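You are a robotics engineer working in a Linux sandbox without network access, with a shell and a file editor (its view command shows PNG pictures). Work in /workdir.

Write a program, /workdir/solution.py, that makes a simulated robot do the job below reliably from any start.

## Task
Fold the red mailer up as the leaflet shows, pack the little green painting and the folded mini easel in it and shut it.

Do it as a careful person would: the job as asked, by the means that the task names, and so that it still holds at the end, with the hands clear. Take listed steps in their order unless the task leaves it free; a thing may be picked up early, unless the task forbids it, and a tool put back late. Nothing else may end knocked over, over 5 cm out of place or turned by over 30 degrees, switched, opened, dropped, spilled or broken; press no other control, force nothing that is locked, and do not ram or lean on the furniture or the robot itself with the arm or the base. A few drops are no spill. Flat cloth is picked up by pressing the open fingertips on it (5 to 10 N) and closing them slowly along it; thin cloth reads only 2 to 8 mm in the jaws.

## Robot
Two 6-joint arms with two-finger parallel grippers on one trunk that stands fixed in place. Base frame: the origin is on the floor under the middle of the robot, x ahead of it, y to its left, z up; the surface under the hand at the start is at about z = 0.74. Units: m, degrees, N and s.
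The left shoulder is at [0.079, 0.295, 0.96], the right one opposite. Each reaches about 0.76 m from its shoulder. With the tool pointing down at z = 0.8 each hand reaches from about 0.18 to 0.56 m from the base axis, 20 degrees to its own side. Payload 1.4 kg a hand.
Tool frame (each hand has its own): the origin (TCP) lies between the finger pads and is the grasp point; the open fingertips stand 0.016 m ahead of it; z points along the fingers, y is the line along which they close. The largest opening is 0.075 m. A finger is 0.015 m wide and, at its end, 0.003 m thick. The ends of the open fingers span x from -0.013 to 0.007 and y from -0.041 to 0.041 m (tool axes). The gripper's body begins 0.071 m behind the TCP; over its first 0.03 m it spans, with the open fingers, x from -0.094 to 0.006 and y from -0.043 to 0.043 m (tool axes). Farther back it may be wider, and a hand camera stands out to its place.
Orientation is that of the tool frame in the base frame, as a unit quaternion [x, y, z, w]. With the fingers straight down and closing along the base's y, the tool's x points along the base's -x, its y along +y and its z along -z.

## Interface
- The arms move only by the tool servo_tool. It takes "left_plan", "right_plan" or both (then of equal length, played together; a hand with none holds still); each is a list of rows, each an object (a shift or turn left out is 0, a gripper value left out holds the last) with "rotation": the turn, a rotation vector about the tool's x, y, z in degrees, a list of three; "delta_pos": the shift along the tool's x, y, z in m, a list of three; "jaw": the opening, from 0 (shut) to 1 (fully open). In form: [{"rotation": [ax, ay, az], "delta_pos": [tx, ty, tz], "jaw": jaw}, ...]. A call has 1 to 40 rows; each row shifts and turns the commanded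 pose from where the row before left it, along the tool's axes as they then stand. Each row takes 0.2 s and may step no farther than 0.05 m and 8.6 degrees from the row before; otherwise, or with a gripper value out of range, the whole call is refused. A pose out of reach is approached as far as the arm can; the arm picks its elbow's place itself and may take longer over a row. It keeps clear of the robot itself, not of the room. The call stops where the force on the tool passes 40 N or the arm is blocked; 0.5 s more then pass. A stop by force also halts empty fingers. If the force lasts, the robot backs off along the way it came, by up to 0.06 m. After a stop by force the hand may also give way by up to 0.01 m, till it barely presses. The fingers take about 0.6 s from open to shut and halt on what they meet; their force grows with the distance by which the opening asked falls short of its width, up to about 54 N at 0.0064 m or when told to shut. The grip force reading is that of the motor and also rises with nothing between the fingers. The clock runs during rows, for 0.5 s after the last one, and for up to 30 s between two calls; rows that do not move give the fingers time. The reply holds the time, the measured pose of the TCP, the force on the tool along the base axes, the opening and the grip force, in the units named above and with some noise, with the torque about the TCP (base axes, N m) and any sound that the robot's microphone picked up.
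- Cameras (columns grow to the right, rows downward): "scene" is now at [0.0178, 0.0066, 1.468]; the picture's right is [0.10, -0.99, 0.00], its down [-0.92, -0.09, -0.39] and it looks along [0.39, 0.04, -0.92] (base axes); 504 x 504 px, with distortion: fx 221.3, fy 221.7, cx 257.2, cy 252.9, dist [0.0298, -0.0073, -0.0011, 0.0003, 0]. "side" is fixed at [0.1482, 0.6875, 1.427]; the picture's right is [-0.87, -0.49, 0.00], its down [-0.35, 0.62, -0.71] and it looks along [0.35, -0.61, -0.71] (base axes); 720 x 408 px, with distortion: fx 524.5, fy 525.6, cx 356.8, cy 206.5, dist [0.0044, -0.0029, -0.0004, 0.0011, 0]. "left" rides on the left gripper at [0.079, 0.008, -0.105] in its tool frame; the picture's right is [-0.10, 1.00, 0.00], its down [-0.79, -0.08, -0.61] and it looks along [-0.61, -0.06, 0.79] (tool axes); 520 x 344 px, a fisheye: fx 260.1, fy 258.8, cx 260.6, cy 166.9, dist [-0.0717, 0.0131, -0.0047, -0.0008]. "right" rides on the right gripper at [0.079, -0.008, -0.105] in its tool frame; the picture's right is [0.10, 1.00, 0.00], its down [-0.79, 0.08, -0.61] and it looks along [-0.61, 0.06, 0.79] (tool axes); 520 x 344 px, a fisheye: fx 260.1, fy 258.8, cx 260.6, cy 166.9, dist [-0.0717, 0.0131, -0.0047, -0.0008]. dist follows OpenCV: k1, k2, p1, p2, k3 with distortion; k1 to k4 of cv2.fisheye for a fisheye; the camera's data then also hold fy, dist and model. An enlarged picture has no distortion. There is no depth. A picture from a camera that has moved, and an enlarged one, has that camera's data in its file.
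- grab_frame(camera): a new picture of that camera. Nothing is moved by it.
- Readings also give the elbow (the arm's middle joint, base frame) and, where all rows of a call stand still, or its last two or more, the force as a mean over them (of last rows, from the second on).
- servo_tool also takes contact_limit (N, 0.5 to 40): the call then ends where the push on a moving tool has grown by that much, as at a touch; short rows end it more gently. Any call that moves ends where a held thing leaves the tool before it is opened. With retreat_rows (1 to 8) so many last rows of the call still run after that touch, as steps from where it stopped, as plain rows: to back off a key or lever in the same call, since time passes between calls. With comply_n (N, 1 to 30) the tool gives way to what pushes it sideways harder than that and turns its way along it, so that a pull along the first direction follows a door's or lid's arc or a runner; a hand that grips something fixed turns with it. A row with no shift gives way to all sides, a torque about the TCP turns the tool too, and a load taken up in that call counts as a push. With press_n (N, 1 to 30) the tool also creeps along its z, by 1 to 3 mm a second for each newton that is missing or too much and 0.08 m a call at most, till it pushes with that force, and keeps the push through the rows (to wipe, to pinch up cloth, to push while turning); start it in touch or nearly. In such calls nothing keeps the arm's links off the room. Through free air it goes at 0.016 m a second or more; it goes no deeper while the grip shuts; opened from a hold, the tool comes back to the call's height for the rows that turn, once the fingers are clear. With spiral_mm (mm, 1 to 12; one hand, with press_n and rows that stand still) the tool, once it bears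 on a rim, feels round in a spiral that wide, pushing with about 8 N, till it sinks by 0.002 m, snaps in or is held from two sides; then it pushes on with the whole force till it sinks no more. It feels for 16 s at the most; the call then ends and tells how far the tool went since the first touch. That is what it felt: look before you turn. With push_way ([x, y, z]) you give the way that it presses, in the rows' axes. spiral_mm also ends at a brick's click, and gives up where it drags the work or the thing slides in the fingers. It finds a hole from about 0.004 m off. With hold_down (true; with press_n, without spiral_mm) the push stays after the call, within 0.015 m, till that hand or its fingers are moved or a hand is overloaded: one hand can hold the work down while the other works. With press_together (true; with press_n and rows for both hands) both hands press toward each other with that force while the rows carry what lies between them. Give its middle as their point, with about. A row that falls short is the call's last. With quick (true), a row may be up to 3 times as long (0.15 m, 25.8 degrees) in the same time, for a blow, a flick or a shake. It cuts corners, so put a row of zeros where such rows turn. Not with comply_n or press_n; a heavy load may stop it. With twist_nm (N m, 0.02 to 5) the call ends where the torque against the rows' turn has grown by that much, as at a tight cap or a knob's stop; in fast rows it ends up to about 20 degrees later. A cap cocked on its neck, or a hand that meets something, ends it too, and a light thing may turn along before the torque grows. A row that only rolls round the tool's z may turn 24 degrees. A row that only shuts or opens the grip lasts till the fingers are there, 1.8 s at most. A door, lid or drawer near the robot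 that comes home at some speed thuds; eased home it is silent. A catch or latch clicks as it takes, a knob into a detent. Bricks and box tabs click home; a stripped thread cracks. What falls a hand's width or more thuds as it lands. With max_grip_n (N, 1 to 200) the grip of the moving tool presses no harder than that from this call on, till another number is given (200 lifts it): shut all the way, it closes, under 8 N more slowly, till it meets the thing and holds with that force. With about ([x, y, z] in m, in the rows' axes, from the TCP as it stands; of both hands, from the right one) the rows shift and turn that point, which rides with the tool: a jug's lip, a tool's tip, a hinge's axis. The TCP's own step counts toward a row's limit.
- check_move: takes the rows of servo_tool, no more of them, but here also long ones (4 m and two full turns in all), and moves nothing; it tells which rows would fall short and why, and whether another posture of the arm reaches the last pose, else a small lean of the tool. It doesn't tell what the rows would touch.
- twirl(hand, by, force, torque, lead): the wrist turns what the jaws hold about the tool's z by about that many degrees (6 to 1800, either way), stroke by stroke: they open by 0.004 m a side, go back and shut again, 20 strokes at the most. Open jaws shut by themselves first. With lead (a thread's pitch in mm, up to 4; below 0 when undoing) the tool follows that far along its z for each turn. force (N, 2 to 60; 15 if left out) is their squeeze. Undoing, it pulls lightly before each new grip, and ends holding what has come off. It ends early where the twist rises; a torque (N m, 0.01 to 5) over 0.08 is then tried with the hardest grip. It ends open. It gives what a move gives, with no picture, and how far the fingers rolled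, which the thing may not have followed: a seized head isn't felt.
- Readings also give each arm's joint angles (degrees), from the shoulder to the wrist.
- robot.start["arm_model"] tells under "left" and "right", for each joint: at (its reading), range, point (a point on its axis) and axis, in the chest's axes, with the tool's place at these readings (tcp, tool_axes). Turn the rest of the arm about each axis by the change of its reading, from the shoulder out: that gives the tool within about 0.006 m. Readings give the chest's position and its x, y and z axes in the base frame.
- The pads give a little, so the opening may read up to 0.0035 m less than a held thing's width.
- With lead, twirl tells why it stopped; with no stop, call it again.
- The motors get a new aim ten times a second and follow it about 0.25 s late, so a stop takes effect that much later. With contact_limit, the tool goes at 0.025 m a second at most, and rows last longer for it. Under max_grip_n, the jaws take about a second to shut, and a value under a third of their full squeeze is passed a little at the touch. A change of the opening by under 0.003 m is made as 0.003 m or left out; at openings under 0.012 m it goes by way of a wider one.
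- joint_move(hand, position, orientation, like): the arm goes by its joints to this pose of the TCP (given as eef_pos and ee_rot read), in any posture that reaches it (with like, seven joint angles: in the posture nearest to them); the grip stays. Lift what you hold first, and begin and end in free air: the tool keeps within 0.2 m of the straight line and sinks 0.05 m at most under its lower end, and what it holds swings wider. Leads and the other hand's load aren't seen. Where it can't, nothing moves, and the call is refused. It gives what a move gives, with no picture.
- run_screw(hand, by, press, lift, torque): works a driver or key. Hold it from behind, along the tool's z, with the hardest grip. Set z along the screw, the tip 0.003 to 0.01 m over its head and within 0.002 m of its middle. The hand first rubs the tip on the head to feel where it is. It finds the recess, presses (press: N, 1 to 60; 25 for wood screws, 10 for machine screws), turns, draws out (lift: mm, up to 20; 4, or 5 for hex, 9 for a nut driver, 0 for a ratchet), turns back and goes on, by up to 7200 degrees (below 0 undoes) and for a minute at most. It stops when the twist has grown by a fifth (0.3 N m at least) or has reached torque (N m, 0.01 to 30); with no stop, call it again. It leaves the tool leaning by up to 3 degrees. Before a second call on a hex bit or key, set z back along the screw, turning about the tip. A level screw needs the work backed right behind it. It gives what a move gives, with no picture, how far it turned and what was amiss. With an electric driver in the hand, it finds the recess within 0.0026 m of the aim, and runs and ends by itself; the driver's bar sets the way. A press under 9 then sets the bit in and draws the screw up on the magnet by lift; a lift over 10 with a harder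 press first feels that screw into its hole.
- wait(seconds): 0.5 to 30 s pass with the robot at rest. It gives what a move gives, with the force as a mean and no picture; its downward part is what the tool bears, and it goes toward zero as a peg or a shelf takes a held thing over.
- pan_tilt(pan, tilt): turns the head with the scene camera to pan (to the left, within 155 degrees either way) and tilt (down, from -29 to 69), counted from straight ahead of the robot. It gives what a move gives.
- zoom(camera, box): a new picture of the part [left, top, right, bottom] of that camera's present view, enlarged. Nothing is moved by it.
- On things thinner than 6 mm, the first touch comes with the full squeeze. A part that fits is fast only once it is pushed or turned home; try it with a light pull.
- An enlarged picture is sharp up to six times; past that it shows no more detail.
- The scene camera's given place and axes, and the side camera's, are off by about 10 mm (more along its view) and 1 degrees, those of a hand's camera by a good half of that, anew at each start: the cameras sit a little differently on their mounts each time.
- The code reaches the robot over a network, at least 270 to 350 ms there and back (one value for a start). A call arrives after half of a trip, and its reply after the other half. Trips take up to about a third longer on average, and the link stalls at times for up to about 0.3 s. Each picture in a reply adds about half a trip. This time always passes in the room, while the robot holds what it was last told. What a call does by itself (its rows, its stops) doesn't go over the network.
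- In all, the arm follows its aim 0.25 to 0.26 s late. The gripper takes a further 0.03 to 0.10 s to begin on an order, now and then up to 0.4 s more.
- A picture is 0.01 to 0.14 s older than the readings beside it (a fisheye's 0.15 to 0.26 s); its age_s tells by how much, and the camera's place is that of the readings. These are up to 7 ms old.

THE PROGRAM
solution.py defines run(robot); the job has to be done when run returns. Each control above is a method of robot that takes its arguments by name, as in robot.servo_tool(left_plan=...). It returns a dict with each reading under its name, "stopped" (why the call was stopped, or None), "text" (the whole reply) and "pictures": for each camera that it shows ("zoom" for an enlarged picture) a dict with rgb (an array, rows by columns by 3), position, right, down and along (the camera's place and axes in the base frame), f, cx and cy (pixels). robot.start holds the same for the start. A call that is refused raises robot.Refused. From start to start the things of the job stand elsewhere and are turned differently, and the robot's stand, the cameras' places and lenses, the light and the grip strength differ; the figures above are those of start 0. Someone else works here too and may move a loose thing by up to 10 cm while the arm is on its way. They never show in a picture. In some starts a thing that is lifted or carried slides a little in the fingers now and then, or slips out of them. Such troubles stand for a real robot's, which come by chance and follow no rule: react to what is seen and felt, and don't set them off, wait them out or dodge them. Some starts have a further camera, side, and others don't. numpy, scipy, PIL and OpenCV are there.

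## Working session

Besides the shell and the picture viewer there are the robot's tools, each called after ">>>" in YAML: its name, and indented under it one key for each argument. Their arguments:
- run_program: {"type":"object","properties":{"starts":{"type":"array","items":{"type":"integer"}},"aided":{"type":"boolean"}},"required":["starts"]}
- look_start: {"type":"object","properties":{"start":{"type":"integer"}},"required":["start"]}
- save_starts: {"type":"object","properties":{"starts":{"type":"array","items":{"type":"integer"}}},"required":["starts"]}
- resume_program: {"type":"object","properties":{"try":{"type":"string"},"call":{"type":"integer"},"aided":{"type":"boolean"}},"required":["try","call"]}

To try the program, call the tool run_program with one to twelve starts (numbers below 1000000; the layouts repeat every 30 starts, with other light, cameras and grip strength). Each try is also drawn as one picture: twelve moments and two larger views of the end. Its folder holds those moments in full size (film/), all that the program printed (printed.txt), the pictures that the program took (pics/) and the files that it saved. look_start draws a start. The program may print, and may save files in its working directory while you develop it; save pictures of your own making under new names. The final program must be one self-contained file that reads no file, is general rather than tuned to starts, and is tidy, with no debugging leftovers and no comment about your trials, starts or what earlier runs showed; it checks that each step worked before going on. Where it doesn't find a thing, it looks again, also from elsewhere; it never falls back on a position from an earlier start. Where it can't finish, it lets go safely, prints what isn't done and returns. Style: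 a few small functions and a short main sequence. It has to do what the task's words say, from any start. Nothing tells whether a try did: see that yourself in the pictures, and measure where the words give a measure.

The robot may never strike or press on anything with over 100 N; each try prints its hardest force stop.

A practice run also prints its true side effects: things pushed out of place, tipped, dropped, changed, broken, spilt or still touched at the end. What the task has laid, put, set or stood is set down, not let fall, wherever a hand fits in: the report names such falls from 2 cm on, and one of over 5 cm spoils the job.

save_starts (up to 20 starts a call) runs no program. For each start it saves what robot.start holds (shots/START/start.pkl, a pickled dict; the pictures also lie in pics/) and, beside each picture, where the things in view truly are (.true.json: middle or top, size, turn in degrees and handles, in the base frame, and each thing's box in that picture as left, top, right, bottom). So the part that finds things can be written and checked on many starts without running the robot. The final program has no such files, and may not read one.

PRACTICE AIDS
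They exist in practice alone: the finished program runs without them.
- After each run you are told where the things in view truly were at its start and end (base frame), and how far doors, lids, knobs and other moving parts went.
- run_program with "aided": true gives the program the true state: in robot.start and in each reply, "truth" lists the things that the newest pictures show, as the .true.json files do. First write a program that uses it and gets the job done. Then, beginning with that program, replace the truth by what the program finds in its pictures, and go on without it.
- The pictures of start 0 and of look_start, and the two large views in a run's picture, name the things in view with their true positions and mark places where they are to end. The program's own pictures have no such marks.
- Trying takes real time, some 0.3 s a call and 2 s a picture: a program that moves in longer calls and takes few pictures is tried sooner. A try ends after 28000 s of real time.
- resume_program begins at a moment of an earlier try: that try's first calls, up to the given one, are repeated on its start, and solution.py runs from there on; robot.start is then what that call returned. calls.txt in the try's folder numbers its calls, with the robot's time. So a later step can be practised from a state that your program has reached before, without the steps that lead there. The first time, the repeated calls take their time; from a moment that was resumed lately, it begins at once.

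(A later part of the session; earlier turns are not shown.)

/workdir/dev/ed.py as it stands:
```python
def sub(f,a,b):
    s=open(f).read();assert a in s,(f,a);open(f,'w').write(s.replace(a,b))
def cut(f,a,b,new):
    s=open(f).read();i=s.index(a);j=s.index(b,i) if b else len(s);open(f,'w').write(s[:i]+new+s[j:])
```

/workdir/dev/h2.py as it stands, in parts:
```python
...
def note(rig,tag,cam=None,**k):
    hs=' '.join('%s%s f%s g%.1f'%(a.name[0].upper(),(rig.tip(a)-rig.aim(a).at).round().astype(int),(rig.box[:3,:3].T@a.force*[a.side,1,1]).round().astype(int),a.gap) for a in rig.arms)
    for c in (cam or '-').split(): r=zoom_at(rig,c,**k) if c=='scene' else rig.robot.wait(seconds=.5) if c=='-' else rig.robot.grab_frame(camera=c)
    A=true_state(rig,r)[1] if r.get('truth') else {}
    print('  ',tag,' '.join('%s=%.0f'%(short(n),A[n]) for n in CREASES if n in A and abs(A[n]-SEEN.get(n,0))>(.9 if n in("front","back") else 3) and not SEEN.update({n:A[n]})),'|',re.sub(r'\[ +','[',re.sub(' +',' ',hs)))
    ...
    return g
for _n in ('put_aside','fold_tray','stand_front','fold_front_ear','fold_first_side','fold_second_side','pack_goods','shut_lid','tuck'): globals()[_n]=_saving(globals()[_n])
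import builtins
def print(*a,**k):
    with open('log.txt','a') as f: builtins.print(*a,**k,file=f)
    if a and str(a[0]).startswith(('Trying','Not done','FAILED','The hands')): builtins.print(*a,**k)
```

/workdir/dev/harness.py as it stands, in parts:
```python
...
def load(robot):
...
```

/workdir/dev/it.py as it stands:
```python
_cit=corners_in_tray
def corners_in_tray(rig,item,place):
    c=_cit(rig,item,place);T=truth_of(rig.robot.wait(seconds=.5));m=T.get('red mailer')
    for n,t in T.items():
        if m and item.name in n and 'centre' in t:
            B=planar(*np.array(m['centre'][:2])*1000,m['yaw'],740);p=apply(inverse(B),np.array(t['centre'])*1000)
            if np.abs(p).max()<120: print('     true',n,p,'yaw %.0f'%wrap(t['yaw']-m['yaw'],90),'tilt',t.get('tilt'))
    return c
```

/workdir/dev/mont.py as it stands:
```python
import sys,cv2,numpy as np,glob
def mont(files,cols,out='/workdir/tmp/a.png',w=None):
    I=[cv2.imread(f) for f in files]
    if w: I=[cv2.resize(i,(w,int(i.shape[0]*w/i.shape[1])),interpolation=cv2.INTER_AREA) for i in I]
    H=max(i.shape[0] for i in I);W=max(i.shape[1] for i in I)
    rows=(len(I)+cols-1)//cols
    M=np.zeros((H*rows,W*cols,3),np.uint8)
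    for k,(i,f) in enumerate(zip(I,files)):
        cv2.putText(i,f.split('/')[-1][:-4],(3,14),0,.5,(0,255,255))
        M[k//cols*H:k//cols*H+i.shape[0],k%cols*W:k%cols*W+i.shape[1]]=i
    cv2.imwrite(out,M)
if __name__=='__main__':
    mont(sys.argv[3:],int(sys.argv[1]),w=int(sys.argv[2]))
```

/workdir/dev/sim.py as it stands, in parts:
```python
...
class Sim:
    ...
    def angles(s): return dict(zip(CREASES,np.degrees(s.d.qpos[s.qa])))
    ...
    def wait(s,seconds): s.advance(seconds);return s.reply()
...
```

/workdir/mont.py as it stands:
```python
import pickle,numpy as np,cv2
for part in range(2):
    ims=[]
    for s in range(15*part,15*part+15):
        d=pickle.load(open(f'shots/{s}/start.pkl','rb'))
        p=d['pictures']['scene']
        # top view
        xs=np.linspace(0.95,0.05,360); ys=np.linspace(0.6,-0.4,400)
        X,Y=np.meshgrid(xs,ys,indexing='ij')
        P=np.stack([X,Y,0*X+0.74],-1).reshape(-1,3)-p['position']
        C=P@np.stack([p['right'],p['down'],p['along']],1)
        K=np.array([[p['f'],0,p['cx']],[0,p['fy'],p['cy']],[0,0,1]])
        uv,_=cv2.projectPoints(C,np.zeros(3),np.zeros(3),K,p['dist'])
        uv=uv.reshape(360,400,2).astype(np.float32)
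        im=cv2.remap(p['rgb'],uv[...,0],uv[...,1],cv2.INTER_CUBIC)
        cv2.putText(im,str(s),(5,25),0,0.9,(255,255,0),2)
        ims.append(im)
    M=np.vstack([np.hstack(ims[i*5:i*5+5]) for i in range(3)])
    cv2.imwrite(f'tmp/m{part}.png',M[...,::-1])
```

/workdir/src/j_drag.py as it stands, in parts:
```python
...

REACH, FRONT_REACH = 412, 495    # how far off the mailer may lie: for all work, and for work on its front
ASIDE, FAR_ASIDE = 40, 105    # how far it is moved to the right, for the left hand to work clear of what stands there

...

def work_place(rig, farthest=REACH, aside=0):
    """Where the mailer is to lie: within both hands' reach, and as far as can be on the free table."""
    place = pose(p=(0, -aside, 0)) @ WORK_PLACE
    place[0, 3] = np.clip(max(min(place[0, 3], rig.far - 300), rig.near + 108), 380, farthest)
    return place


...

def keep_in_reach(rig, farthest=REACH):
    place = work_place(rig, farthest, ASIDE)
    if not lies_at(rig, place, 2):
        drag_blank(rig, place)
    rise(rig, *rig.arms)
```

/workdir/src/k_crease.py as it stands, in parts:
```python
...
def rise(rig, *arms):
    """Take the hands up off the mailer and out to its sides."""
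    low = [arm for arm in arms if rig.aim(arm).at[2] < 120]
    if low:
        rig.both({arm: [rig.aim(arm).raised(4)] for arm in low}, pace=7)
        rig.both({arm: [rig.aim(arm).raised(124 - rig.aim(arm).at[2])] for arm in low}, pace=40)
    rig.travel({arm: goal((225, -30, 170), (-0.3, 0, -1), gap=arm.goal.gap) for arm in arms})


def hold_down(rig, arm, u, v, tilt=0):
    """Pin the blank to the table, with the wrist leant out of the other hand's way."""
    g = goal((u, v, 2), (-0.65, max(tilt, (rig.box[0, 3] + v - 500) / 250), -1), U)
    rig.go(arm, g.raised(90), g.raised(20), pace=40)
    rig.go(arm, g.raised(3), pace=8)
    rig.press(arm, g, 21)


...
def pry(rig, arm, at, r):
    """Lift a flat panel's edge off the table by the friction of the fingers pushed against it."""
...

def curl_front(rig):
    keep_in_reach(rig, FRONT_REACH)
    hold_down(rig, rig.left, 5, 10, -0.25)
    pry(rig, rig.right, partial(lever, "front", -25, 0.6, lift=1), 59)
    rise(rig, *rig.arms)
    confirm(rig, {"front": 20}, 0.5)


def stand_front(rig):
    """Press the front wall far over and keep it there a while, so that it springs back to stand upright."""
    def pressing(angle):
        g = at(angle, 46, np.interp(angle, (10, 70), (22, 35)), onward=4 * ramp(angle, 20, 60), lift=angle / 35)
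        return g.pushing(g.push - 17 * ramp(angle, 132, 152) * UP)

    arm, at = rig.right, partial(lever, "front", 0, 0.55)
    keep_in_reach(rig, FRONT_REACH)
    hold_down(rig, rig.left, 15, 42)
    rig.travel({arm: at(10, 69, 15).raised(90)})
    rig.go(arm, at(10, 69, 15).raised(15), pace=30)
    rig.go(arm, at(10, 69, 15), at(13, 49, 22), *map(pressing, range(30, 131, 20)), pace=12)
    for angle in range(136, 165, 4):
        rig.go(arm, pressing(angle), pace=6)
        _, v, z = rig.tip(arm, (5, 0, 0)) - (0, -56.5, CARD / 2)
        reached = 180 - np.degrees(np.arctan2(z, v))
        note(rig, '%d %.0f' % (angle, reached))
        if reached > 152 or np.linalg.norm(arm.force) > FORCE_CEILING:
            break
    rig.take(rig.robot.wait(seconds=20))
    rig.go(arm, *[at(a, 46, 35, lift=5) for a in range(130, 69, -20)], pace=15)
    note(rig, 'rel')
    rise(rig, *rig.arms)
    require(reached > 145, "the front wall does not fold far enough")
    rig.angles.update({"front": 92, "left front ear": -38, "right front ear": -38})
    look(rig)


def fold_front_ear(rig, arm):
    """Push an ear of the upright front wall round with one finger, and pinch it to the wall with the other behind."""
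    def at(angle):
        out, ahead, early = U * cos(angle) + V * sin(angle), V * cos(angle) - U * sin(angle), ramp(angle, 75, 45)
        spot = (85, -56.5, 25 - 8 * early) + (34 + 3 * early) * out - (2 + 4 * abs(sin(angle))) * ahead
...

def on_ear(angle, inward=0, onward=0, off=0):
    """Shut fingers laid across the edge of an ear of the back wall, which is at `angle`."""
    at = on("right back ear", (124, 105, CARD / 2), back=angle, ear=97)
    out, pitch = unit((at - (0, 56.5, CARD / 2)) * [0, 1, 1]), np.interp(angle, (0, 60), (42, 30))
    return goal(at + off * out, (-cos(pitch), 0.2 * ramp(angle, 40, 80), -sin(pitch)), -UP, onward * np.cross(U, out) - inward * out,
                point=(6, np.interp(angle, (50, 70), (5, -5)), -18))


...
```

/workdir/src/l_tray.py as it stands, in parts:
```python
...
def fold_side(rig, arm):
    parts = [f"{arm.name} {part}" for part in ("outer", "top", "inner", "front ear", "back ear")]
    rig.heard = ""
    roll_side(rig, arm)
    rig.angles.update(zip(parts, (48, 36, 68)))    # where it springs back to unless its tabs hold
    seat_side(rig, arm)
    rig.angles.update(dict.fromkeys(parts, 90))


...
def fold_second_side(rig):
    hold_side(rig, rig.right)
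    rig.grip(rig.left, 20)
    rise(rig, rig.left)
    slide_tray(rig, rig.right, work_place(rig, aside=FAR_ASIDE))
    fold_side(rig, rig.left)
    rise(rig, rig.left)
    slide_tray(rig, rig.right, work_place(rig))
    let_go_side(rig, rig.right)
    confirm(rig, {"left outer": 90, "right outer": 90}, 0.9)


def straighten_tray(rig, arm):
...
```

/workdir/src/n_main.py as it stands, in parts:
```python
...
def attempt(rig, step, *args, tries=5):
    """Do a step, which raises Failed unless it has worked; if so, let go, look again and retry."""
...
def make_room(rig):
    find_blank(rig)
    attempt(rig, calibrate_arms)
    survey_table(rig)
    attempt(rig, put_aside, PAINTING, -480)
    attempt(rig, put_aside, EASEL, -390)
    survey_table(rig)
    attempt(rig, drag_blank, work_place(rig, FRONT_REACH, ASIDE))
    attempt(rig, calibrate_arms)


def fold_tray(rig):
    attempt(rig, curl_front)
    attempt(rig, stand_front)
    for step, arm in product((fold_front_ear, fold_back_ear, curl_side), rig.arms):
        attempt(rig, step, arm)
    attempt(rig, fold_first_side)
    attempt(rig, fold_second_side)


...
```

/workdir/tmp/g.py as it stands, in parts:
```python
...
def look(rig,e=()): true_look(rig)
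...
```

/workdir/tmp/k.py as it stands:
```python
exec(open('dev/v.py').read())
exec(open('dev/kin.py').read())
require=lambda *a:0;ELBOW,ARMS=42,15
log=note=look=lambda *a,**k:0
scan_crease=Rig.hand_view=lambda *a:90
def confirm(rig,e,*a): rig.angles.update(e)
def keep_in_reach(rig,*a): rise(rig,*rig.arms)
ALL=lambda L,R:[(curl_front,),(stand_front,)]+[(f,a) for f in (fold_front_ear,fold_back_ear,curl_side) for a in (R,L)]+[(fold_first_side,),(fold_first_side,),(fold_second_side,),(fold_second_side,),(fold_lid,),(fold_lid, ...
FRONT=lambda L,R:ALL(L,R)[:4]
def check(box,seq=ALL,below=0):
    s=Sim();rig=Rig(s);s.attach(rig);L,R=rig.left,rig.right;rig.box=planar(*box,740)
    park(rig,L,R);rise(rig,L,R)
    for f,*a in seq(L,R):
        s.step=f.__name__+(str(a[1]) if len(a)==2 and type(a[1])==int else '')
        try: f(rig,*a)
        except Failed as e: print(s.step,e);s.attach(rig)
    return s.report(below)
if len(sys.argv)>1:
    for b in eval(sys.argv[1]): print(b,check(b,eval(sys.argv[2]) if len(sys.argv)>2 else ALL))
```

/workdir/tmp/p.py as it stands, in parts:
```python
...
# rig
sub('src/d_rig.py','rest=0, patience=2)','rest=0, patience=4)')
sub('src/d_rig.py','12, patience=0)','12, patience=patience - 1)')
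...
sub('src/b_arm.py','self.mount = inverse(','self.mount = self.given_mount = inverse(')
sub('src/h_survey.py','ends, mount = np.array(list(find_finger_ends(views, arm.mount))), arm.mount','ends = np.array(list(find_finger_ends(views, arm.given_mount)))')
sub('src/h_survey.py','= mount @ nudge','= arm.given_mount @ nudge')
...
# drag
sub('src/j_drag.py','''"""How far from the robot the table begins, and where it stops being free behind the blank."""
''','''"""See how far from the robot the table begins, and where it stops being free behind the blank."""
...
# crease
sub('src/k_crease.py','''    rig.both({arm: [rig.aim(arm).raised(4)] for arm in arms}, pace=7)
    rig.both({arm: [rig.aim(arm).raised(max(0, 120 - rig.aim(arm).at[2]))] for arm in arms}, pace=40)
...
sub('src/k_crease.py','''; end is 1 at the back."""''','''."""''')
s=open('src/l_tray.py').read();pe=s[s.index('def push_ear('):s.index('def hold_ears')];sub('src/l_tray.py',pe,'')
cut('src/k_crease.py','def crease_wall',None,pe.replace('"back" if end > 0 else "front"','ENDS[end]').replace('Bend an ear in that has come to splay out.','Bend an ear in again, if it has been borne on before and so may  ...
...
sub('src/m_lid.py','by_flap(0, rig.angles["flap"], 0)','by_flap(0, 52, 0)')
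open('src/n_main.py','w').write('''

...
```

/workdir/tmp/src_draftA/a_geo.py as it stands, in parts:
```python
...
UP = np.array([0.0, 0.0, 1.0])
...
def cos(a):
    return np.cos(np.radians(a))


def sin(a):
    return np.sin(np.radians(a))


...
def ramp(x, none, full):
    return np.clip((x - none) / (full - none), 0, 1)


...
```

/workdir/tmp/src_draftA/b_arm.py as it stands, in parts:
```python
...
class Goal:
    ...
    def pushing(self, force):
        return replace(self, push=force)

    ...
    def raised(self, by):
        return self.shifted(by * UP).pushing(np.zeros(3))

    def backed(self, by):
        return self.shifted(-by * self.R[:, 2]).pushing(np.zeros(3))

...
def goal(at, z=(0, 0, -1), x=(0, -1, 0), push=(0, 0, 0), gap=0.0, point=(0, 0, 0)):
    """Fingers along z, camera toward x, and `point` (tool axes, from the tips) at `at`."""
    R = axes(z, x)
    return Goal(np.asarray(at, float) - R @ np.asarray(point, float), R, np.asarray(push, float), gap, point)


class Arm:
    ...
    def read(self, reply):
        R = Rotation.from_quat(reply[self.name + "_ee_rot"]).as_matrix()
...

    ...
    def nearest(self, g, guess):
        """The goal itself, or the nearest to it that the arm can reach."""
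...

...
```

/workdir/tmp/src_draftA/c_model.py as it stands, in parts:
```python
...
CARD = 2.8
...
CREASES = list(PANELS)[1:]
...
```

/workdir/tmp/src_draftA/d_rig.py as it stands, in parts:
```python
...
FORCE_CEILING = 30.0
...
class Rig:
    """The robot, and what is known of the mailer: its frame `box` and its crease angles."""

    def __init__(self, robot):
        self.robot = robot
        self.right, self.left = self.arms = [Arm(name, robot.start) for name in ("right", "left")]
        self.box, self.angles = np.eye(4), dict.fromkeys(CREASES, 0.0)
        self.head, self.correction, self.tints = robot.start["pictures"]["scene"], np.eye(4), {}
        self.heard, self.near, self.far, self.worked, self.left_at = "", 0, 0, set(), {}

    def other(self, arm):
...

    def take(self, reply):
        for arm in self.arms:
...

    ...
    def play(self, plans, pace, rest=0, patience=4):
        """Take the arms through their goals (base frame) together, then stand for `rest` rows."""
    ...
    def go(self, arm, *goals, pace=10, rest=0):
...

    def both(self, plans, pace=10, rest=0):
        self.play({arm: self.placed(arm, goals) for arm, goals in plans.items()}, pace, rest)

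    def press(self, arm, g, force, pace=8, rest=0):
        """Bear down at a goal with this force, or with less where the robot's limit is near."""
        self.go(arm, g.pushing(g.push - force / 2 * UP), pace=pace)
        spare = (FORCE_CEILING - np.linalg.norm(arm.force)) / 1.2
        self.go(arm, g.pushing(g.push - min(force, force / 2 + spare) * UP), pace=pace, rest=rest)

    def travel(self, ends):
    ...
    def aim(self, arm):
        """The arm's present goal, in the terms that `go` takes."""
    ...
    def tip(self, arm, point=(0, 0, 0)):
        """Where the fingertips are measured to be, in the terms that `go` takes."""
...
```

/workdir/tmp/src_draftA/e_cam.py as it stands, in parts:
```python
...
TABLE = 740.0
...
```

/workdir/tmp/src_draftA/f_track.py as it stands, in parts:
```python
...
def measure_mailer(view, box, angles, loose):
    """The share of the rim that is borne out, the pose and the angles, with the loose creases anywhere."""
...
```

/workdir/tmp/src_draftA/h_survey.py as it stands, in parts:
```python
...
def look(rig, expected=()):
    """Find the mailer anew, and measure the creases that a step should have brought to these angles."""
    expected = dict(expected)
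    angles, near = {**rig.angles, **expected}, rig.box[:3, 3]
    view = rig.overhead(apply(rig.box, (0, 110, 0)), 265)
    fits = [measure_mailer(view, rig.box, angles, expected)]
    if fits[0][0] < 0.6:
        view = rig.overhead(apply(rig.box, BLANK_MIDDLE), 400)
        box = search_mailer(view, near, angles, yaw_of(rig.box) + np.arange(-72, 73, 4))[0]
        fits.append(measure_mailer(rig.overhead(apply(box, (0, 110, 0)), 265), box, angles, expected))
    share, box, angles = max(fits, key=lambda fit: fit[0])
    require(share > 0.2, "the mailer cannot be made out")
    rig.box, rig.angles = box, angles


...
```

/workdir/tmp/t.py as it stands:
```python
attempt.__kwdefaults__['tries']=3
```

```bash
cd /workdir; cut -c1-170 runs/110_start119/log.txt | sed 's/^.*  pre /pre /' | tail -32; echo; tail -n +47 runs/110_start95/log.txt | cut -c1-170; python3 - <<'E'
import pickle,glob,os
exec(open('dev/v.py').read())
S=set()
for f in glob.glob('tmp/s2_*.pkl'):
    try:
        d=pickle.load(open(f,'rb'))[0];S.add((int(d['near']),int(d['far'])))
    except Exception as e: pass
print(sorted(S))
E
grep -n "def measure_mailer" -A32 src/f_track.py
```

```text
down [-3.2 -0.4] [ 1.  -0.8 -1.1] f 4.4 painting gap 51.7 short -4.23
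down [-2.2  2.7] [ 2.  -1.9 -0.5] f 11.0 down [-4.1  0.6] [ 1.9 -0.1 -1.7] f 1.8 easel gap 47.3 short 18.54
pre front=1 | R[6 1 -3] f[0 -9 1] g0.0 L[1 -4 -1] f[2 0 24] g0.0
   pried front=50 | R[6 -1 -4] f[1 -7 2] g0.0 L[1 -4 -1] f[3 1 25] g0.0
#7 curl_front 0 1 y0  front=24  | g 0 0 f 12 25
   136 136 front=139 rfe=-8 lfe=-8 | R[3 -6 -6] f[2 -7 10] g0.0 L[3 -4 -3] f[5 -2 26] g0.0
   140 140 front=143 rfe=-18 lfe=-18 | R[3 -8 -6] f[3 -7 12] g0.0 L[3 -3 -3] f[4 -2 27] g0.0
   144 147 front=149 rfe=-36 lfe=-36 | R[3 -8 -8] f[4 -11 20] g0.0 L[3 -3 -3] f[4 -2 26] g0.0
   148 153 front=156 rfe=-63 lfe=-63 | R[3 -9 -9] f[2 -9 17] g0.0 L[3 -3 -3] f[5 -1 26] g0.0
   rel front=94 rfe=-38 lfe=-38 | R[3 0 -2] f[-1 1 -2] g0.0 L[3 -3 -3] f[4 0 26] g0.0
#8 stand_front 1 1 y-0    | g 0 0 f 23 27
   e45 rfe=44 | R[-1 0 1] f[3 -3 2] g0.0 L[3 -4 -3] f[2 0 26] g0.0
   pinched front=92 rfe=93 | R[26 -6 -11] f[15 0 4] g0.0 L[8 -5 -3] f[5 1 27] g0.0
   rel front=91 rfe=54 | R[0 3 1] f[0 1 -2] g39.3 L[8 -6 -3] f[5 1 28] g0.0
Trying again: the right front ear does not fold.
#9 attempt -5 -1 y-4    rfe:-38/54 | g 75 75 f 16 28
   e45  | R[-2 6 3] f[0 -2 1] g0.0 L[4 -3 -2] f[2 0 24] g0.0
   pinched rfe=93 | R[23 -6 -12] f[12 2 2] g0.0 L[10 -4 -3] f[6 2 26] g0.0
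   rel front=87 rfe=54 | R[-1 3 1] f[0 0 -1] g39.5 L[10 -4 -2] f[4 0 27] g0.0
Trying again: the right front ear does not fold.
#10 attempt -7 -1 y-5    rfe:-38/54 | g 75 75 f 13 27
r8:22 l8:14    e45  | R[-2 5 4] f[0 -1 0] g0.0 L[3 -4 -2] f[2 1 24] g0.0
   pinched front=94 rfe=10 | R[28 -12 -12] f[14 -3 12] g2.7 L[13 1 -3] f[8 3 30] g0.0
   rel rfe=33 | R[-1 1 0] f[0 0 -1] g39.7 L[13 1 -3] f[7 2 30] g0.0
Not done: folding the mailer, packing the painting and the easel, shutting the lid, because the right front ear does not fold.

   pried lt=18 li=30 | R[3 -6 -2] f[5 -2 27] g0.0 L[-2 0 0] f[7 -2 4] g0.0
#25 curl_side -0 0 y-0  li=15  front:66/90 | g 0 0 f 28 10
   drawn back=92 lt=4 | R[2 -4 -5] f[1 0 8] g0.0 L[2 -5 -1] f[5 -3 25] g0.0
#26 ease_back_wall 1 1 y-0 * back=89  front:65/90 | g 0 10 f 9 28
   ease 86 back=90 lfe=94 li=12 | R[3 -8 -8] f[-1 -1 2] g0.0 L[0 -4 -2] f[3 -5 15] g9.8
   clamped  | R[4 -8 -8] f[0 -2 1] g0.0 L[2 -5 -4] f[3 -7 26] g2.4
#27 clamp_back_wall 0 1 y-1    front:65/90 | g 0 2 f 3 27
   alone  | R[-1 2 -1] f[0 -3 -1] g0.0 L[2 -5 -4] f[2 -5 24] g2.1
   raised ro=80 rt=8 ri=18 | R[-4 -2 1] f[0 1 -1] g49.7 L[2 -4 -4] f[1 -4 21] g2.1
   rolled rfe=90 ro=90 rt=69 ri=111 | R[-1 4 2] f[-3 3 -3] g8.4 L[2 -4 -4] f[2 -4 22] g2.1
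   stroke  | R[0 2 0] f[1 -6 23] g8.4 L[2 -3 -4] f[0 -2 19] g2.1
   stroke rt=80 ri=100 | R[0 1 -5] f[-1 1 8] g9.5 L[2 -3 -4] f[2 -4 22] g2.1
#28 slide_tray -2 -1 y0  rfe=83 lfe=91  front:63/90 | g 9 20 f 25 24
   raised rt=93 ri=88 lo=75 lt=11 li=19 | R[2 -4 -2] f[1 1 1] g8.8 L[-5 -2 2] f[3 -1 1] g50.0
   rolled front=88 back=88 lfe=90 lo=90 lt=75 li=106 | R[1 -4 -2] f[0 0 2] g8.8 L[-5 3 2] f[-5 2 2] g8.8
   >> heard: click, click
   stroke lt=81 li=99 | R[1 -4 -2] f[-1 0 1] g8.8 L[-4 0 -5] f[-2 1 8] g9.5
#29 slide_tray 5 1 y-0 * lfe=83  front:63/89 | g 9 3 f 5 24
#30 fold_second_side -0 0 y0    lt:94/81 front:63/89 | g 20 3 f 3 3
corners [439.9 -47.5] [523.   43.5]
down [-3.4  2.2] [-0.  -0.8 -1. ] f 11.0 painting gap 51.8 short -2.19
#31 lay_in_tray 0 0 y0    | g 52 75 f 12 2
down [-3.4 -0.7] [ 0.1 -0.5  0.7] f 1.7 #32 lay_in_tray -0 0 y0    lt:97/81 front:63/89 | g 74 75 f 4 1
corners [ -1.  -36.5] [52.3 39.4]
     true little green painting [26.  0. 11.] yaw 0 tilt 0
corners [  5.5 -35.3] [58.8 40.6]
     true little green painting [32.  1. 11.] yaw 3 tilt 0
corners [364.2 -51.9] [418.8  43.4]
down [-5.3  1.7] [ 0.9 -1.2  0.4] f 1.0 easel gap 47.3 short 19.39
#33 lay_in_tray 0 0 y0    front:63/89 | g 47 75 f 4 1
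down [-1.3 -0. ] [-1.4 -2.2  0.8] f 13.4 #34 lay_in_tray -0 0 y-0    lt:100/81 | g 74 75 f 14 1
corners [-51.5 -36.6] [-3.4 54.6]
     true folded mini easel [-28.   6.  12.] yaw 2 tilt 0
#35 shut_lid 0 -0 y-0    lt:101/81 front:63/89 | g 74 75 f 3 3
#36 let_go_lid -2 -1 y-1    lt:102/81 front:63/89 | g 5 75 f 11 11
#37 let_go_lid 1 2 y1    lt:104/81 front:63/89 | g 75 4 f 11 14
#38 fold_flap -1 -0 y-0  flap=8 lw=165  lt:108/81 front:63/89 | g 75 4 f 0 0
#39 fold_flap 1 1 y1 * flap=115  lt:108/81 front:63/90 | g 35 4 f 6 12
#40 let_go_lid -0 0 y-0 * flap=120  lt:107/81 front:63/89 | g 35 74 f 4 2
#41 check_shut -1 -0 y0  rw=90 lw=90  lt:107/82 rw:90/103 lw:90/103 front:63/89 | g 63 0 f 24 17
lid 111.15
[(188, 500), (188, 656), (192, 508), (192, 656), (216, 688), (220, 712), (224, 680), (224, 712), (228, 648), (228, 712), (228, 772), (232, 596), (232, 600), (232, 712), (232, 716), (232, 732), (240, 728), (248, 564), (248, 660), (272, 648), (272, 808), (280, 772), (284, 644), (284, 744), (312, 704), (316, 704), (320, 800), (328, 824), (368, 640), (368, 644), (368, 760), (368, 844), (372, 644), (372, 760), (376, 644)]
163:def measure_mailer(view, box, angles, loose):
164-    """The share of the rim that is borne out, the pose and the angles, with the loose creases anywhere."""
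165-    box = fit_mailer(view, box, angles, (14, 7), {})[0]
166-    for name in loose:
167-        angles = {**angles, name: scan_crease(view, box, angles, name)}
168-    slack = {name: 8 for name in CREASES if name in loose or angles[name] > 5}
169-    box, angles = fit_mailer(view, box, angles, (6, 3, 2), slack)
170-    found, sought = support(view, box, angles)
171-    return found / max(sought, 1), box, angles
172-
173-
174-def best_match(evidence, grid, shape, yaws, rim=0):
175-    """The score, place and yaw at which polygons, given by shape(yaw), cover the most evidence.
176-
177-    With a rim (mm), evidence that close around them counts against the place."""
178-    step, best = grid[1, 0, 0] - grid[0, 0, 0], (-np.inf,)
179-    for yaw in yaws:
180-        polygons = [p[:, 1::-1] / step for p in shape(yaw)]
181-        half = int(max(np.abs(p).max() for p in polygons) + rim / step) + 2
182-        mask = np.zeros((2 * half + 1,) * 2, np.float32)
183-        for p in polygons:
184-            cv2.fillPoly(mask, [np.int32((p + half) * 16)], 1, shift=4)
185-        around = cv2.dilate(mask, cv2.getStructuringElement(cv2.MORPH_ELLIPSE, (2 * int(rim / step) + 1,) * 2)) - mask
186-        score = cv2.filter2D(evidence, -1, (mask - around / 2) / mask.sum(), borderType=cv2.BORDER_CONSTANT)
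187-        if score.max() > best[0]:
188-            best = score.max(), grid[np.unravel_index(score.argmax(), score.shape)], yaw
189-    return best
190-
191-
192-def search_mailer(view, near, angles, yaws):
193-    """A rough pose for the mailer, from where the picture is red."""
194-    grid = level_grid(near, 520, 4)
195-
```

```bash
cd /workdir; python3 - <<'E'
exec(open('dev/ed.py').read())
f='src/k_crease.py'
sub(f,'max(tilt, (rig.box[0, 3] + v - 500) / 250)','tilt')
cut(f,'def curl_front','def on_ear','''def curl_front(rig):
    """Bend the front wall up far enough for a finger to get under it. Its long crease takes two goes."""
    keep_in_reach(rig)
    hold_down(rig, rig.left, 5, 10, -0.25)
    for _ in range(2):
        pry(rig, rig.right, partial(lever, "front", -25, 0.6, lift=1), 59)
    rise(rig, *rig.arms)
    confirm(rig, {"front": 25})


def stand_front(rig):
    """Press the front wall far over and keep it there a while, so that it springs back to stand upright."""
    def pressing(angle):
        g = at(angle, 46, np.interp(angle, (10, 70), (22, 35)), onward=4 * ramp(angle, 20, 60), lift=angle / 35)
        return g.pushing(g.push - 17 * ramp(angle, 132, 152) * UP)

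    arm, at = rig.right, partial(lever, "front", 0, 0.55)
    if rig.angles["front"] < 17:
        curl_front(rig)
    keep_in_reach(rig)
    hold_down(rig, rig.left, 15, 42)
    rig.travel({arm: at(10, 69, 15).raised(90)})
    rig.go(arm, at(10, 69, 15).raised(15), pace=30)
    rig.go(arm, at(10, 69, 15), at(13, 49, 22), *map(pressing, range(30, 131, 20)), pace=12)
    for angle in range(136, 165, 4):
        rig.go(arm, pressing(angle), pace=6)
        _, v, z = rig.tip(arm, (5, 0, 0)) - (0, -56.5, CARD / 2)
        reached = 180 - np.degrees(np.arctan2(z, v))
        if reached > 152 or np.linalg.norm(arm.force) > FORCE_CEILING:
            break
    note(rig, '%d %.0f' % (angle, reached))
    rig.take(rig.robot.wait(seconds=20))
    rig.go(arm, *[at(a, 46, 35, lift=5) for a in range(130, 69, -20)], pace=15)
    note(rig, 'rel')
    rise(rig, *rig.arms)
    confirm(rig, {"front": 90}, 0.5)
    require(reached > 145, "the front wall does not fold far enough")
    rig.settled.update({"front": 90, "left front ear": -38, "right front ear": -38})


def fold_front_ear(rig, arm):
    """Push an ear of the upright front wall round with one finger, and pinch it to the wall with the other behind."""
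    def at(angle, force=3):
        out, ahead, early = U * cos(angle) + V * sin(angle), V * cos(angle) - U * sin(angle), ramp(angle, 70, 45)
        spot = (85, -56.5, 25 - 8 * early) + (31 + 6 * early) * out - (2 + 4 * abs(sin(angle))) * ahead
        gap = (spot[1] + np.interp(angle, (115, 135), (70, 57))) * (1 - early)
        return goal(spot, (-1, 0.45 * early, -1), U, force * ahead * (0 < angle < 125), gap, (0, -gap / 2, 0))

    keep_in_reach(rig)
    hold_down(rig, rig.other(arm), -10, 5, -0.2)
    rig.travel({arm: at(-72).raised(70)})
    rig.go(arm, at(-72), pace=20)
    rig.go(arm, *[at(a, 1.5) for a in (*range(-45, 46, 15), 58, 70)], pace=12, rest=1)
    rig.go(arm, *map(at, (85, 100, 115)), pace=8)
    note(rig, 'e115')
    rig.go(arm, *map(at, (125, 135, 150, 165)), goal((56, -53, 25), (-1, 0, -1), U), pace=8, rest=4)
    note(rig, 'pinched')
    pinched = 3.3 < arm.gap < 9
    rig.go(arm, *[at(a, 0) for a in (165, 135, 105, 75)], at(75).backed(25), at(75).backed(25).raised(60), pace=15)
    note(rig, 'rel')
    rise(rig, *rig.arms)
    rig.settled[arm.name + " front ear"] = 96 if pinched else 40
    look(rig)
    require(pinched, f"the {arm.name} front ear does not fold")


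''')
f='src/j_drag.py'
sub(f,'REACH, FRONT_REACH = 412, 495    # how far off the mailer may lie: for all work, and for work on its front\n','')
sub(f,'def work_place(rig, farthest=REACH, aside=0)','def work_place(rig, aside=0)')
sub(f,'380, farthest)','380, 412)')
sub(f,'''def keep_in_reach(rig, farthest=REACH):
    place = work_place(rig, farthest, ASIDE)''','''def keep_in_reach(rig):
    place = work_place(rig, ASIDE)''')
f='src/n_main.py'
sub(f,'work_place(rig, FRONT_REACH, ASIDE)','work_place(rig, ASIDE)')
sub(f,'    attempt(rig, curl_front)\n','')
f='src/l_tray.py'
sub(f,'aside=FAR_ASIDE','FAR_ASIDE')
sub(f,'rig.angles.update(dict.fromkeys(parts, 90))','rig.settled.update(zip(parts, (90, 84, 96, 90, 90)))')
sub(f,'''    confirm(rig, {"left outer": 90, "right outer": 90}, 0.9)
''','''    confirm(rig, {"left outer": 90, "right outer": 90}, 0.9)
    rig.settled["back"] = 89
''')
f='src/d_rig.py'
sub(f,'self.box, self.angles = np.eye(4), dict.fromkeys(CREASES, 0.0)','self.box, self.angles, self.settled = np.eye(4), dict.fromkeys(CREASES, 0.0), {}')
sub(f,'its frame `box` and its crease angles."""','its frame `box`, its crease angles and which of them are settled."""')
f='src/h_survey.py'
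sub(f,'{**rig.angles, **expected}, rig.box','{**rig.angles, **rig.settled, **expected}, rig.box')
sub(f,'measure_mailer(view, rig.box, angles, expected)','measure_mailer(view, rig.box, angles, expected, rig.settled)')
sub(f,'265), box, angles, expected))','265), box, angles, expected, rig.settled))')
f='src/f_track.py'
sub(f,'def measure_mailer(view, box, angles, loose):','def measure_mailer(view, box, angles, loose, settled):')
sub(f,'if name in loose or angles[name] > 5}','if name in loose or angles[name] > 5 and name not in settled}')
E
grep -n "REACH" src/*; python3 tmp/k.py "[(370,-30,-91),(420,-30,-91)]" FRONT; cat tmp/g.py; cat tmp/f.py | head -40; grep -n "def scan_crease" -A28 src/f_track.py
```

```text
(370, -30, -91) fold_front_ear.rJ4=-0(99,-92,16)
(420, -30, -91) 
import sys
exec(open('dev/sim.py').read())
def look(rig,e=()): true_look(rig)
def keep_in_reach(rig,*a): rise(rig,*rig.arms)
def mk(seed=0,err=0,my=1.,verbose=True,box=(395,10,-91),**ang):
    A={n:ang.get(short(n),0.) for n in CREASES}
    s=Sim(box,A,seed,err,my,mu=ang.get("mu",1.),items=False,verbose=verbose);rig=Rig(s);look(rig);park(rig,*rig.arms);rise(rig,*rig.arms);return s,rig
def trace(rig):
    p=rig.play
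    def g(*a,**k): p(*a,**k);note(rig,sys._getframe(2).f_code.co_name)
    rig.play=g
def do(rig,f,*a):
    try: f(rig,*a)
    except Failed as e: print('FAILED',e)
    note(rig,'== '+f.__name__)
def fine(s,rig,n=4):
    p=rig.send
    def g(paths):
        for i in range(0,len(list(paths.values())[0]),n):
            r=p({a:q[i:i+n] for a,q in paths.items()})
            for a in paths:
                if rig.other(a).goal.push.any(): s.note(str(rig.tip(a).round()))
        return r
    rig.send=g
if __name__=='__main__' and len(sys.argv)>1: exec(sys.argv[1])
import sys
exec(open('dev/sim.py').read())
def look(rig,e=()): true_look(rig)
def check_shut(rig): pass
def mk(seed=0,err=0,my=1.,verbose=True,box=(395,10,-91),**ang):
    A={n:90. for n in CREASES if n.split()[-1] not in('lid','flap','wing')};A.update({k.replace('_',' '):v for k,v in ang.items()})
    s=Sim(box,A,seed,err,my,items=False,verbose=verbose);rig=Rig(s);look(rig);park(rig,*rig.arms);rise(rig,*rig.arms);return s,rig
def trace(rig):
    p=rig.play
    def g(*a,**k): p(*a,**k);note(rig,sys._getframe(2).f_code.co_name+'*')
    rig.play=g
if __name__=='__main__' and len(sys.argv)>1: exec(sys.argv[1])
149:def scan_crease(view, box, angles, name):
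150-    """The angle of one crease at which the mailer's outline fits best; in doubt, the given one."""
151-    evidence = mailer_evidence(view.rgb)
152-
153-    def merit(angle):
154-        mask = np.zeros(evidence.shape, np.uint8)
155-        for corners in panel_corners(box, {**angles, name: angle}):
156-            cv2.fillPoly(mask, [np.int32(view.pixels(corners) * 16)], 1, shift=4)
157-        return evidence[mask > 0].sum() - 3 * abs(angle - angles[name])
158-
159-    tried = angles[name] + np.arange(-120, 61, 4)
160-    return max(tried[(tried > -4) & (tried < 125)], key=merit)
161-
162-
163-def measure_mailer(view, box, angles, loose, settled):
164-    """The share of the rim that is borne out, the pose and the angles, with the loose creases anywhere."""
165-    box = fit_mailer(view, box, angles, (14, 7), {})[0]
166-    for name in loose:
167-        angles = {**angles, name: scan_crease(view, box, angles, name)}
168-    slack = {name: 8 for name in CREASES if name in loose or angles[name] > 5 and name not in settled}
169-    box, angles = fit_mailer(view, box, angles, (6, 3, 2), slack)
170-    found, sought = support(view, box, angles)
171-    return found / max(sought, 1), box, angles
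172-
173-
174-def best_match(evidence, grid, shape, yaws, rim=0):
175-    """The score, place and yaw at which polygons, given by shape(yaw), cover the most evidence.
176-
177-    With a rim (mm), evidence that close around them counts against the place."""
```

```bash
cd /workdir; ls runs/110_start95/pics | tail -3; ls runs/110_start95/film; python3 dev/mont.py 2 560 $(ls runs/110_start95/pics/*right.png | tail -1) $(ls runs/110_start95/pics/*zoom.png | tail -1)
```

```text
651_zoom.png
654_right.json
654_right.png
00_0s.png
01_29s.png
02_85s.png
03_126s.png
04_209s.png
05_297s.png
06_463s.png
07_637s.png
08_795s.png
09_936s.png
10_1156s.png
11_1325s.png
```

View /workdir/tmp/a.png

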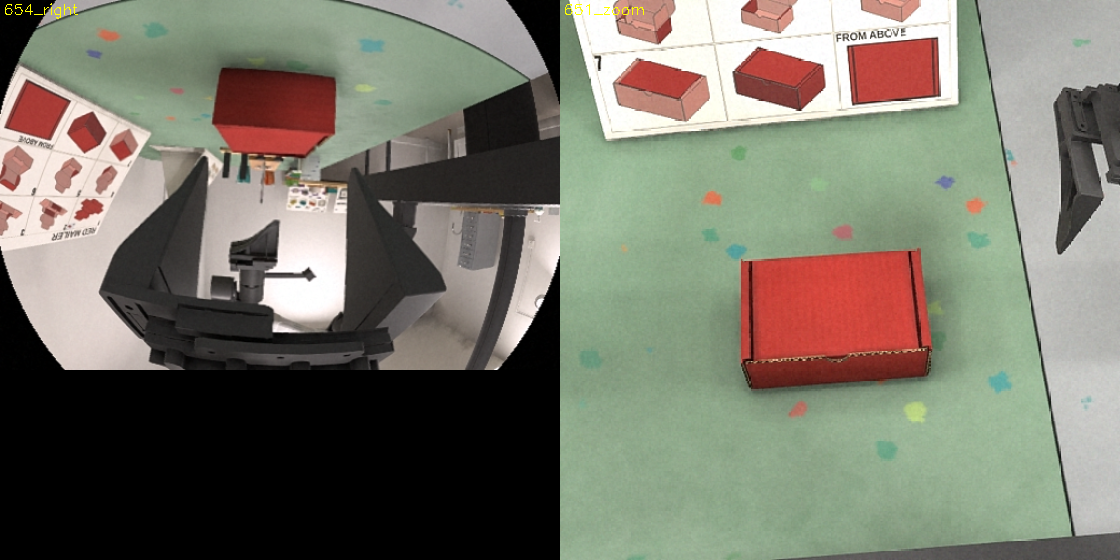

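```bash
cd /workdir; for sd in 0 1 2; do (timeout 200 python3 tmp/g.py "
s,rig=mk($sd,err=$sd*0.6,box=(395,-30,-91),front=90,rfe=-38,lfe=-38)
for a in rig.arms: do(rig,fold_front_ear,a)
" 2>&1 | cut -c1-200 > tmp/o$sd.txt) & done; (timeout 200 python3 tmp/g.py "
s,rig=mk(0,box=(410,-30,-91),mu=1.4)
do(rig,stand_front)
" 2>&1 | cut -c1-200 > tmp/o3.txt) & wait; cat tmp/o[0-3].txt
```

```text
e115: box 395 -30 -0 y-91 t0 front=91 rfe=118 lfe=-19 :: L.a0|base=21 L.b0|base=6 R.b0|right_front_ear=17
pinched: box 395 -30 -0 y-91 t0 front=91 rfe=175 lfe=-19 :: L.a0|base=23 L.b0|base=8 R.a0|front=59 R.a1|front=3 R.b0|right_front_ear=60
rel: box 395 -30 -0 y-91 t0 front=90 rfe=102 lfe=-19 :: L.a0|base=21 L.b0|base=7 R.a0|front=55 R.b0|right_front_ear=52
== fold_front_ear: box 395 -30 -0 y-91 t0 front=90 rfe=102 lfe=-19 :: L.a0|base=20 L.b0|base=6
e115: box 395 -30 -0 y-91 t0 front=91 rfe=102 lfe=118 :: L.a0|left_front_ear=5 R.a0|base=6 R.b0|base=20
pinched: box 395 -30 -0 y-91 t0 front=91 rfe=102 lfe=175 :: L.a0|left_front_ear=62 L.b0|front=59 L.b1|front=5 R.a0|base=7 R.b0|base=22
rel: box 395 -30 -0 y-91 t0 front=90 rfe=102 lfe=102 :: L.a0|left_front_ear=55 L.b0|front=53 R.a0|base=6 R.b0|base=21
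== fold_front_ear: box 395 -30 -0 y-91 t0 front=90 rfe=102 lfe=102 :: R.a0|base=5 R.b0|base=20
e115: box 395 -30 -0 y-91 t0 front=91 rfe=117 lfe=-19 :: L.a0|base=20 L.b0|base=5 R.b0|right_front_ear=23
pinched: box 395 -30 -0 y-91 t0 front=91 rfe=175 lfe=-19 :: L.a0|base=22 L.b0|base=8 R.a0|front=58 R.a1|front=5 R.b0|right_front_ear=60
rel: box 395 -30 -0 y-91 t0 front=90 rfe=102 lfe=-19 :: L.a0|base=21 L.b0|base=6 R.a0|front=54 R.b0|right_front_ear=55
== fold_front_ear: box 395 -30 -0 y-91 t0 front=90 rfe=102 lfe=-19 :: L.a0|base=20 L.b0|base=6
e115: box 395 -30 -0 y-91 t0 front=90 rfe=102 lfe=116 :: L.a0|left_front_ear=5 R.a0|base=5 R.b0|base=19
pinched: box 395 -30 -0 y-91 t0 front=91 rfe=102 lfe=175 :: L.a0|left_front_ear=60 L.b0|front=57 L.b1|front=8 R.a0|base=6 R.b0|base=21
rel: box 395 -30 -0 y-91 t0 front=90 rfe=102 lfe=102 :: L.a0|left_front_ear=52 L.b0|front=55 R.a0|base=5 R.b0|base=20
== fold_front_ear: box 395 -30 -0 y-91 t0 front=90 rfe=102 lfe=102 :: R.a0|base=5 R.b0|base=19
e115: box 395 -30 -0 y-91 t0 front=91 rfe=121 lfe=-19 :: L.a0|base=20 L.b0|base=6 R.b0|right_front_ear=21
pinched: box 395 -30 -0 y-91 t0 front=91 rfe=176 lfe=-19 :: L.a0|base=21 L.b0|base=6 R.a0|front=62 R.a1|front=8 R.b0|right_front_ear=62
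rel: box 395 -30 -0 y-91 t0 front=90 rfe=103 lfe=-19 :: L.a0|base=20 L.b0|base=6 R.a0|front=54 R.b0|right_front_ear=55
== fold_front_ear: box 395 -30 -0 y-91 t0 front=90 rfe=103 lfe=-19 :: L.a0|base=20 L.b0|base=5
e115: box 395 -30 -0 y-91 t0 front=91 rfe=103 lfe=118 :: L.a0|left_front_ear=5 R.a0|base=5 R.b0|base=19
pinched: box 395 -30 -0 y-91 t0 front=91 rfe=103 lfe=175 :: L.a0|left_front_ear=62 L.b0|front=60 L.b1|front=4 R.a0|base=5 R.b0|base=20
rel: box 395 -30 -0 y-91 t0 front=90 rfe=103 lfe=102 :: L.a0|left_front_ear=55 L.b0|front=54 R.a0|base=5 R.b0|base=20
== fold_front_ear: box 395 -30 -0 y-91 t0 front=90 rfe=103 lfe=102 :: R.a0|base=5 R.b0|base=19
pre: box 410 -30 -0 y-91 t0  :: L.a0|base=21 L.b0|base=5 R.b0|table=24
pried: box 413 -30 -0 y-90 t0  :: L.a0|base=29 L.b0|base=13 L.plate|R.plate=2 R.b0|front=12 R.b0|table=21
pre: box 413 -30 -0 y-90 t0  :: L.a0|base=22 L.b0|base=6 R.b0|table=24
pried: box 415 -31 -0 y-89 t0  :: L.a0|base=25 L.b0|base=8 L.plate|R.plate=1 R.a0|table=3 R.b0|front=11 R.b0|table=43
FAILED the mailer's front panel is not folded
== stand_front: box 414 -31 -0 y-89 t0  :: L.a0|base=22 L.b0|base=6
```

```bash
cd /workdir; sed -i 's/hold_down(rig, rig.left, 5, 10, -0.25)/hold_down(rig, rig.left, 5, 12, -0.35)/; s/hold_down(rig, rig.left, 15, 42)/hold_down(rig, rig.left, 15, 38, -0.2)/' src/k_crease.py; python3 tmp/k.py "[(370,-30,-91),(424,-45,-91),(436,-45,-85)]" FRONT;  (timeout 200 python3 tmp/g.py "
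s,rig=mk(0,box=(410,-30,-91),mu=1.3)
do(rig,stand_front)
" 2>&1 | cut -c1-200 > tmp/o3.txt) & (timeout 200 python3 tmp/g.py "
s,rig=mk(0,box=(410,-30,-91),mu=1.,front=25)
trace(rig)
do(rig,stand_front)
" 2>&1 | cut -c1-200 > tmp/o2.txt) & wait; cat tmp/o[2-3].txt
```

```text
(370, -30, -91) fold_front_ear.rJ4=-0(99,-92,16)
curl_front the left hand cannot reach [436. -40. 864.]
stand_front the left hand cannot reach [436. -40. 864.]
fold_front_ear the left hand cannot reach [436. -40. 864.]
fold_front_ear the left hand cannot reach [436. -40. 864.]
(424, -45, -91) curl_front.lelbow=-10(-4,10,91)
(436, -45, -85) curl_front.lelbow=-16(-4,10,123) stand_front.lelbow=-1(-14,37,127)
travel: box 410 -30 -0 y-91 t0 front=25 :: 
hold_down: box 410 -30 -0 y-91 t0 front=25 :: 
hold_down: box 410 -30 -0 y-91 t0 front=25 :: L.a0|base=4
press: box 410 -30 -0 y-91 t0 front=25 :: L.a0|base=17
press: box 410 -30 -0 y-91 t0 front=25 :: L.a0|base=20 L.b0|base=6
travel: box 410 -30 -0 y-91 t0 front=25 :: L.a0|base=21 L.b0|base=6
stand_front: box 410 -30 -0 y-91 t0 front=25 :: L.a0|base=21 L.b0|base=6
stand_front: box 411 -30 -0 y-91 t0 front=131 :: L.a0|base=23 L.b0|base=9 R.b0|front=10
stand_front: box 411 -30 -0 y-91 t0 front=136 rfe=-3 lfe=-3 :: L.a0|base=23 L.b0|base=9 R.a0|front=5 R.b0|front=10
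stand_front: box 411 -30 -0 y-91 t0 front=139 rfe=-5 lfe=-5 :: L.a0|base=23 L.b0|base=9 R.a0|front=9 R.b0|front=14
140 138: box 411 -30 -0 y-91 t0 front=139 rfe=-5 lfe=-5 :: 
stand_front: box 413 -31 -0 y-90 t0 front=80 :: L.a0|base=23 L.b0|base=9 R.a0|front=10 R.b0|front=20
rel: box 413 -31 -0 y-90 t0 front=80 :: 
rise: box 413 -31 -0 y-90 t0 front=80 :: L.a0|base=21 L.b0|base=7
rise: box 413 -31 -0 y-90 t0 front=80 :: 
travel: box 413 -31 -0 y-90 t0 front=80 :: 
FAILED the front wall does not fold far enough
== stand_front: box 413 -31 -0 y-90 t0 front=80 :: 
pre: box 410 -30 -0 y-91 t0  :: L.a0|base=24 L.b0|base=3 R.b0|table=24
pried: box 412 -30 -0 y-90 t0  :: L.a0|base=43 L.b0|base=5 R.b0|front=11 R.b0|table=30
pre: box 412 -30 -0 y-90 t0  :: L.a0|base=24 L.b0|base=4 R.b0|table=24
pried: box 413 -30 -0 y-90 t0  :: L.a0|base=25 L.b0|base=5 R.b0|front=10 R.b0|table=31
FAILED the mailer's front panel is not folded
== stand_front: box 413 -30 -0 y-90 t0  :: L.a0|base=24 L.b0|base=5
```

```bash
cd /workdir; sed -i 's/hold_down(rig, rig.left, 5, 12, -0.35)/hold_down(rig, rig.left, 5, 12, -0.27)/' src/k_crease.py; sed -i 's/380, 412)/380, 408)/' src/j_drag.py; python3 - <<'E'
exec(open('dev/ed.py').read())
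sub('src/k_crease.py','''        rig.both({arm: [rig.aim(arm).raised(4)] for arm in low}, pace=7)
        rig.both({arm: [rig.aim(arm).raised(124 - rig.aim(arm).at[2])] for arm in low}, pace=40)
''','''        rig.play({arm: [arm.goal.raised(4)] for arm in low}, 7)
        rig.play({arm: [arm.nearest(arm.goal.raised(TABLE + 124 - arm.goal.at[2]), arm.aimed)] for arm in low}, 40)
''')
sub('dev/h2.py',"'fold_tray','stand_front',","'fold_tray',")
E
grep -n "rig.both" src/*; python3 tmp/k.py "[(424,-45,-91),(432,-45,-85)]" FRONT; ./mk2 dev/h2.py dev/it.py tmp/t.py
```

```text
(424, -45, -91) curl_front.lelbow=-1(-4,11,127) stand_front.lelbow=-6(-14,36,123)
(432, -45, -85) 
```

```bash
cd /workdir; python3 - <<'E'
exec(open('dev/ed.py').read())
cut('src/d_rig.py','    def both(','    def press(','')
E
./mk2 dev/h2.py dev/it.py tmp/t.py; cp -r src tmp/src_111
```

```text
(no output)
```

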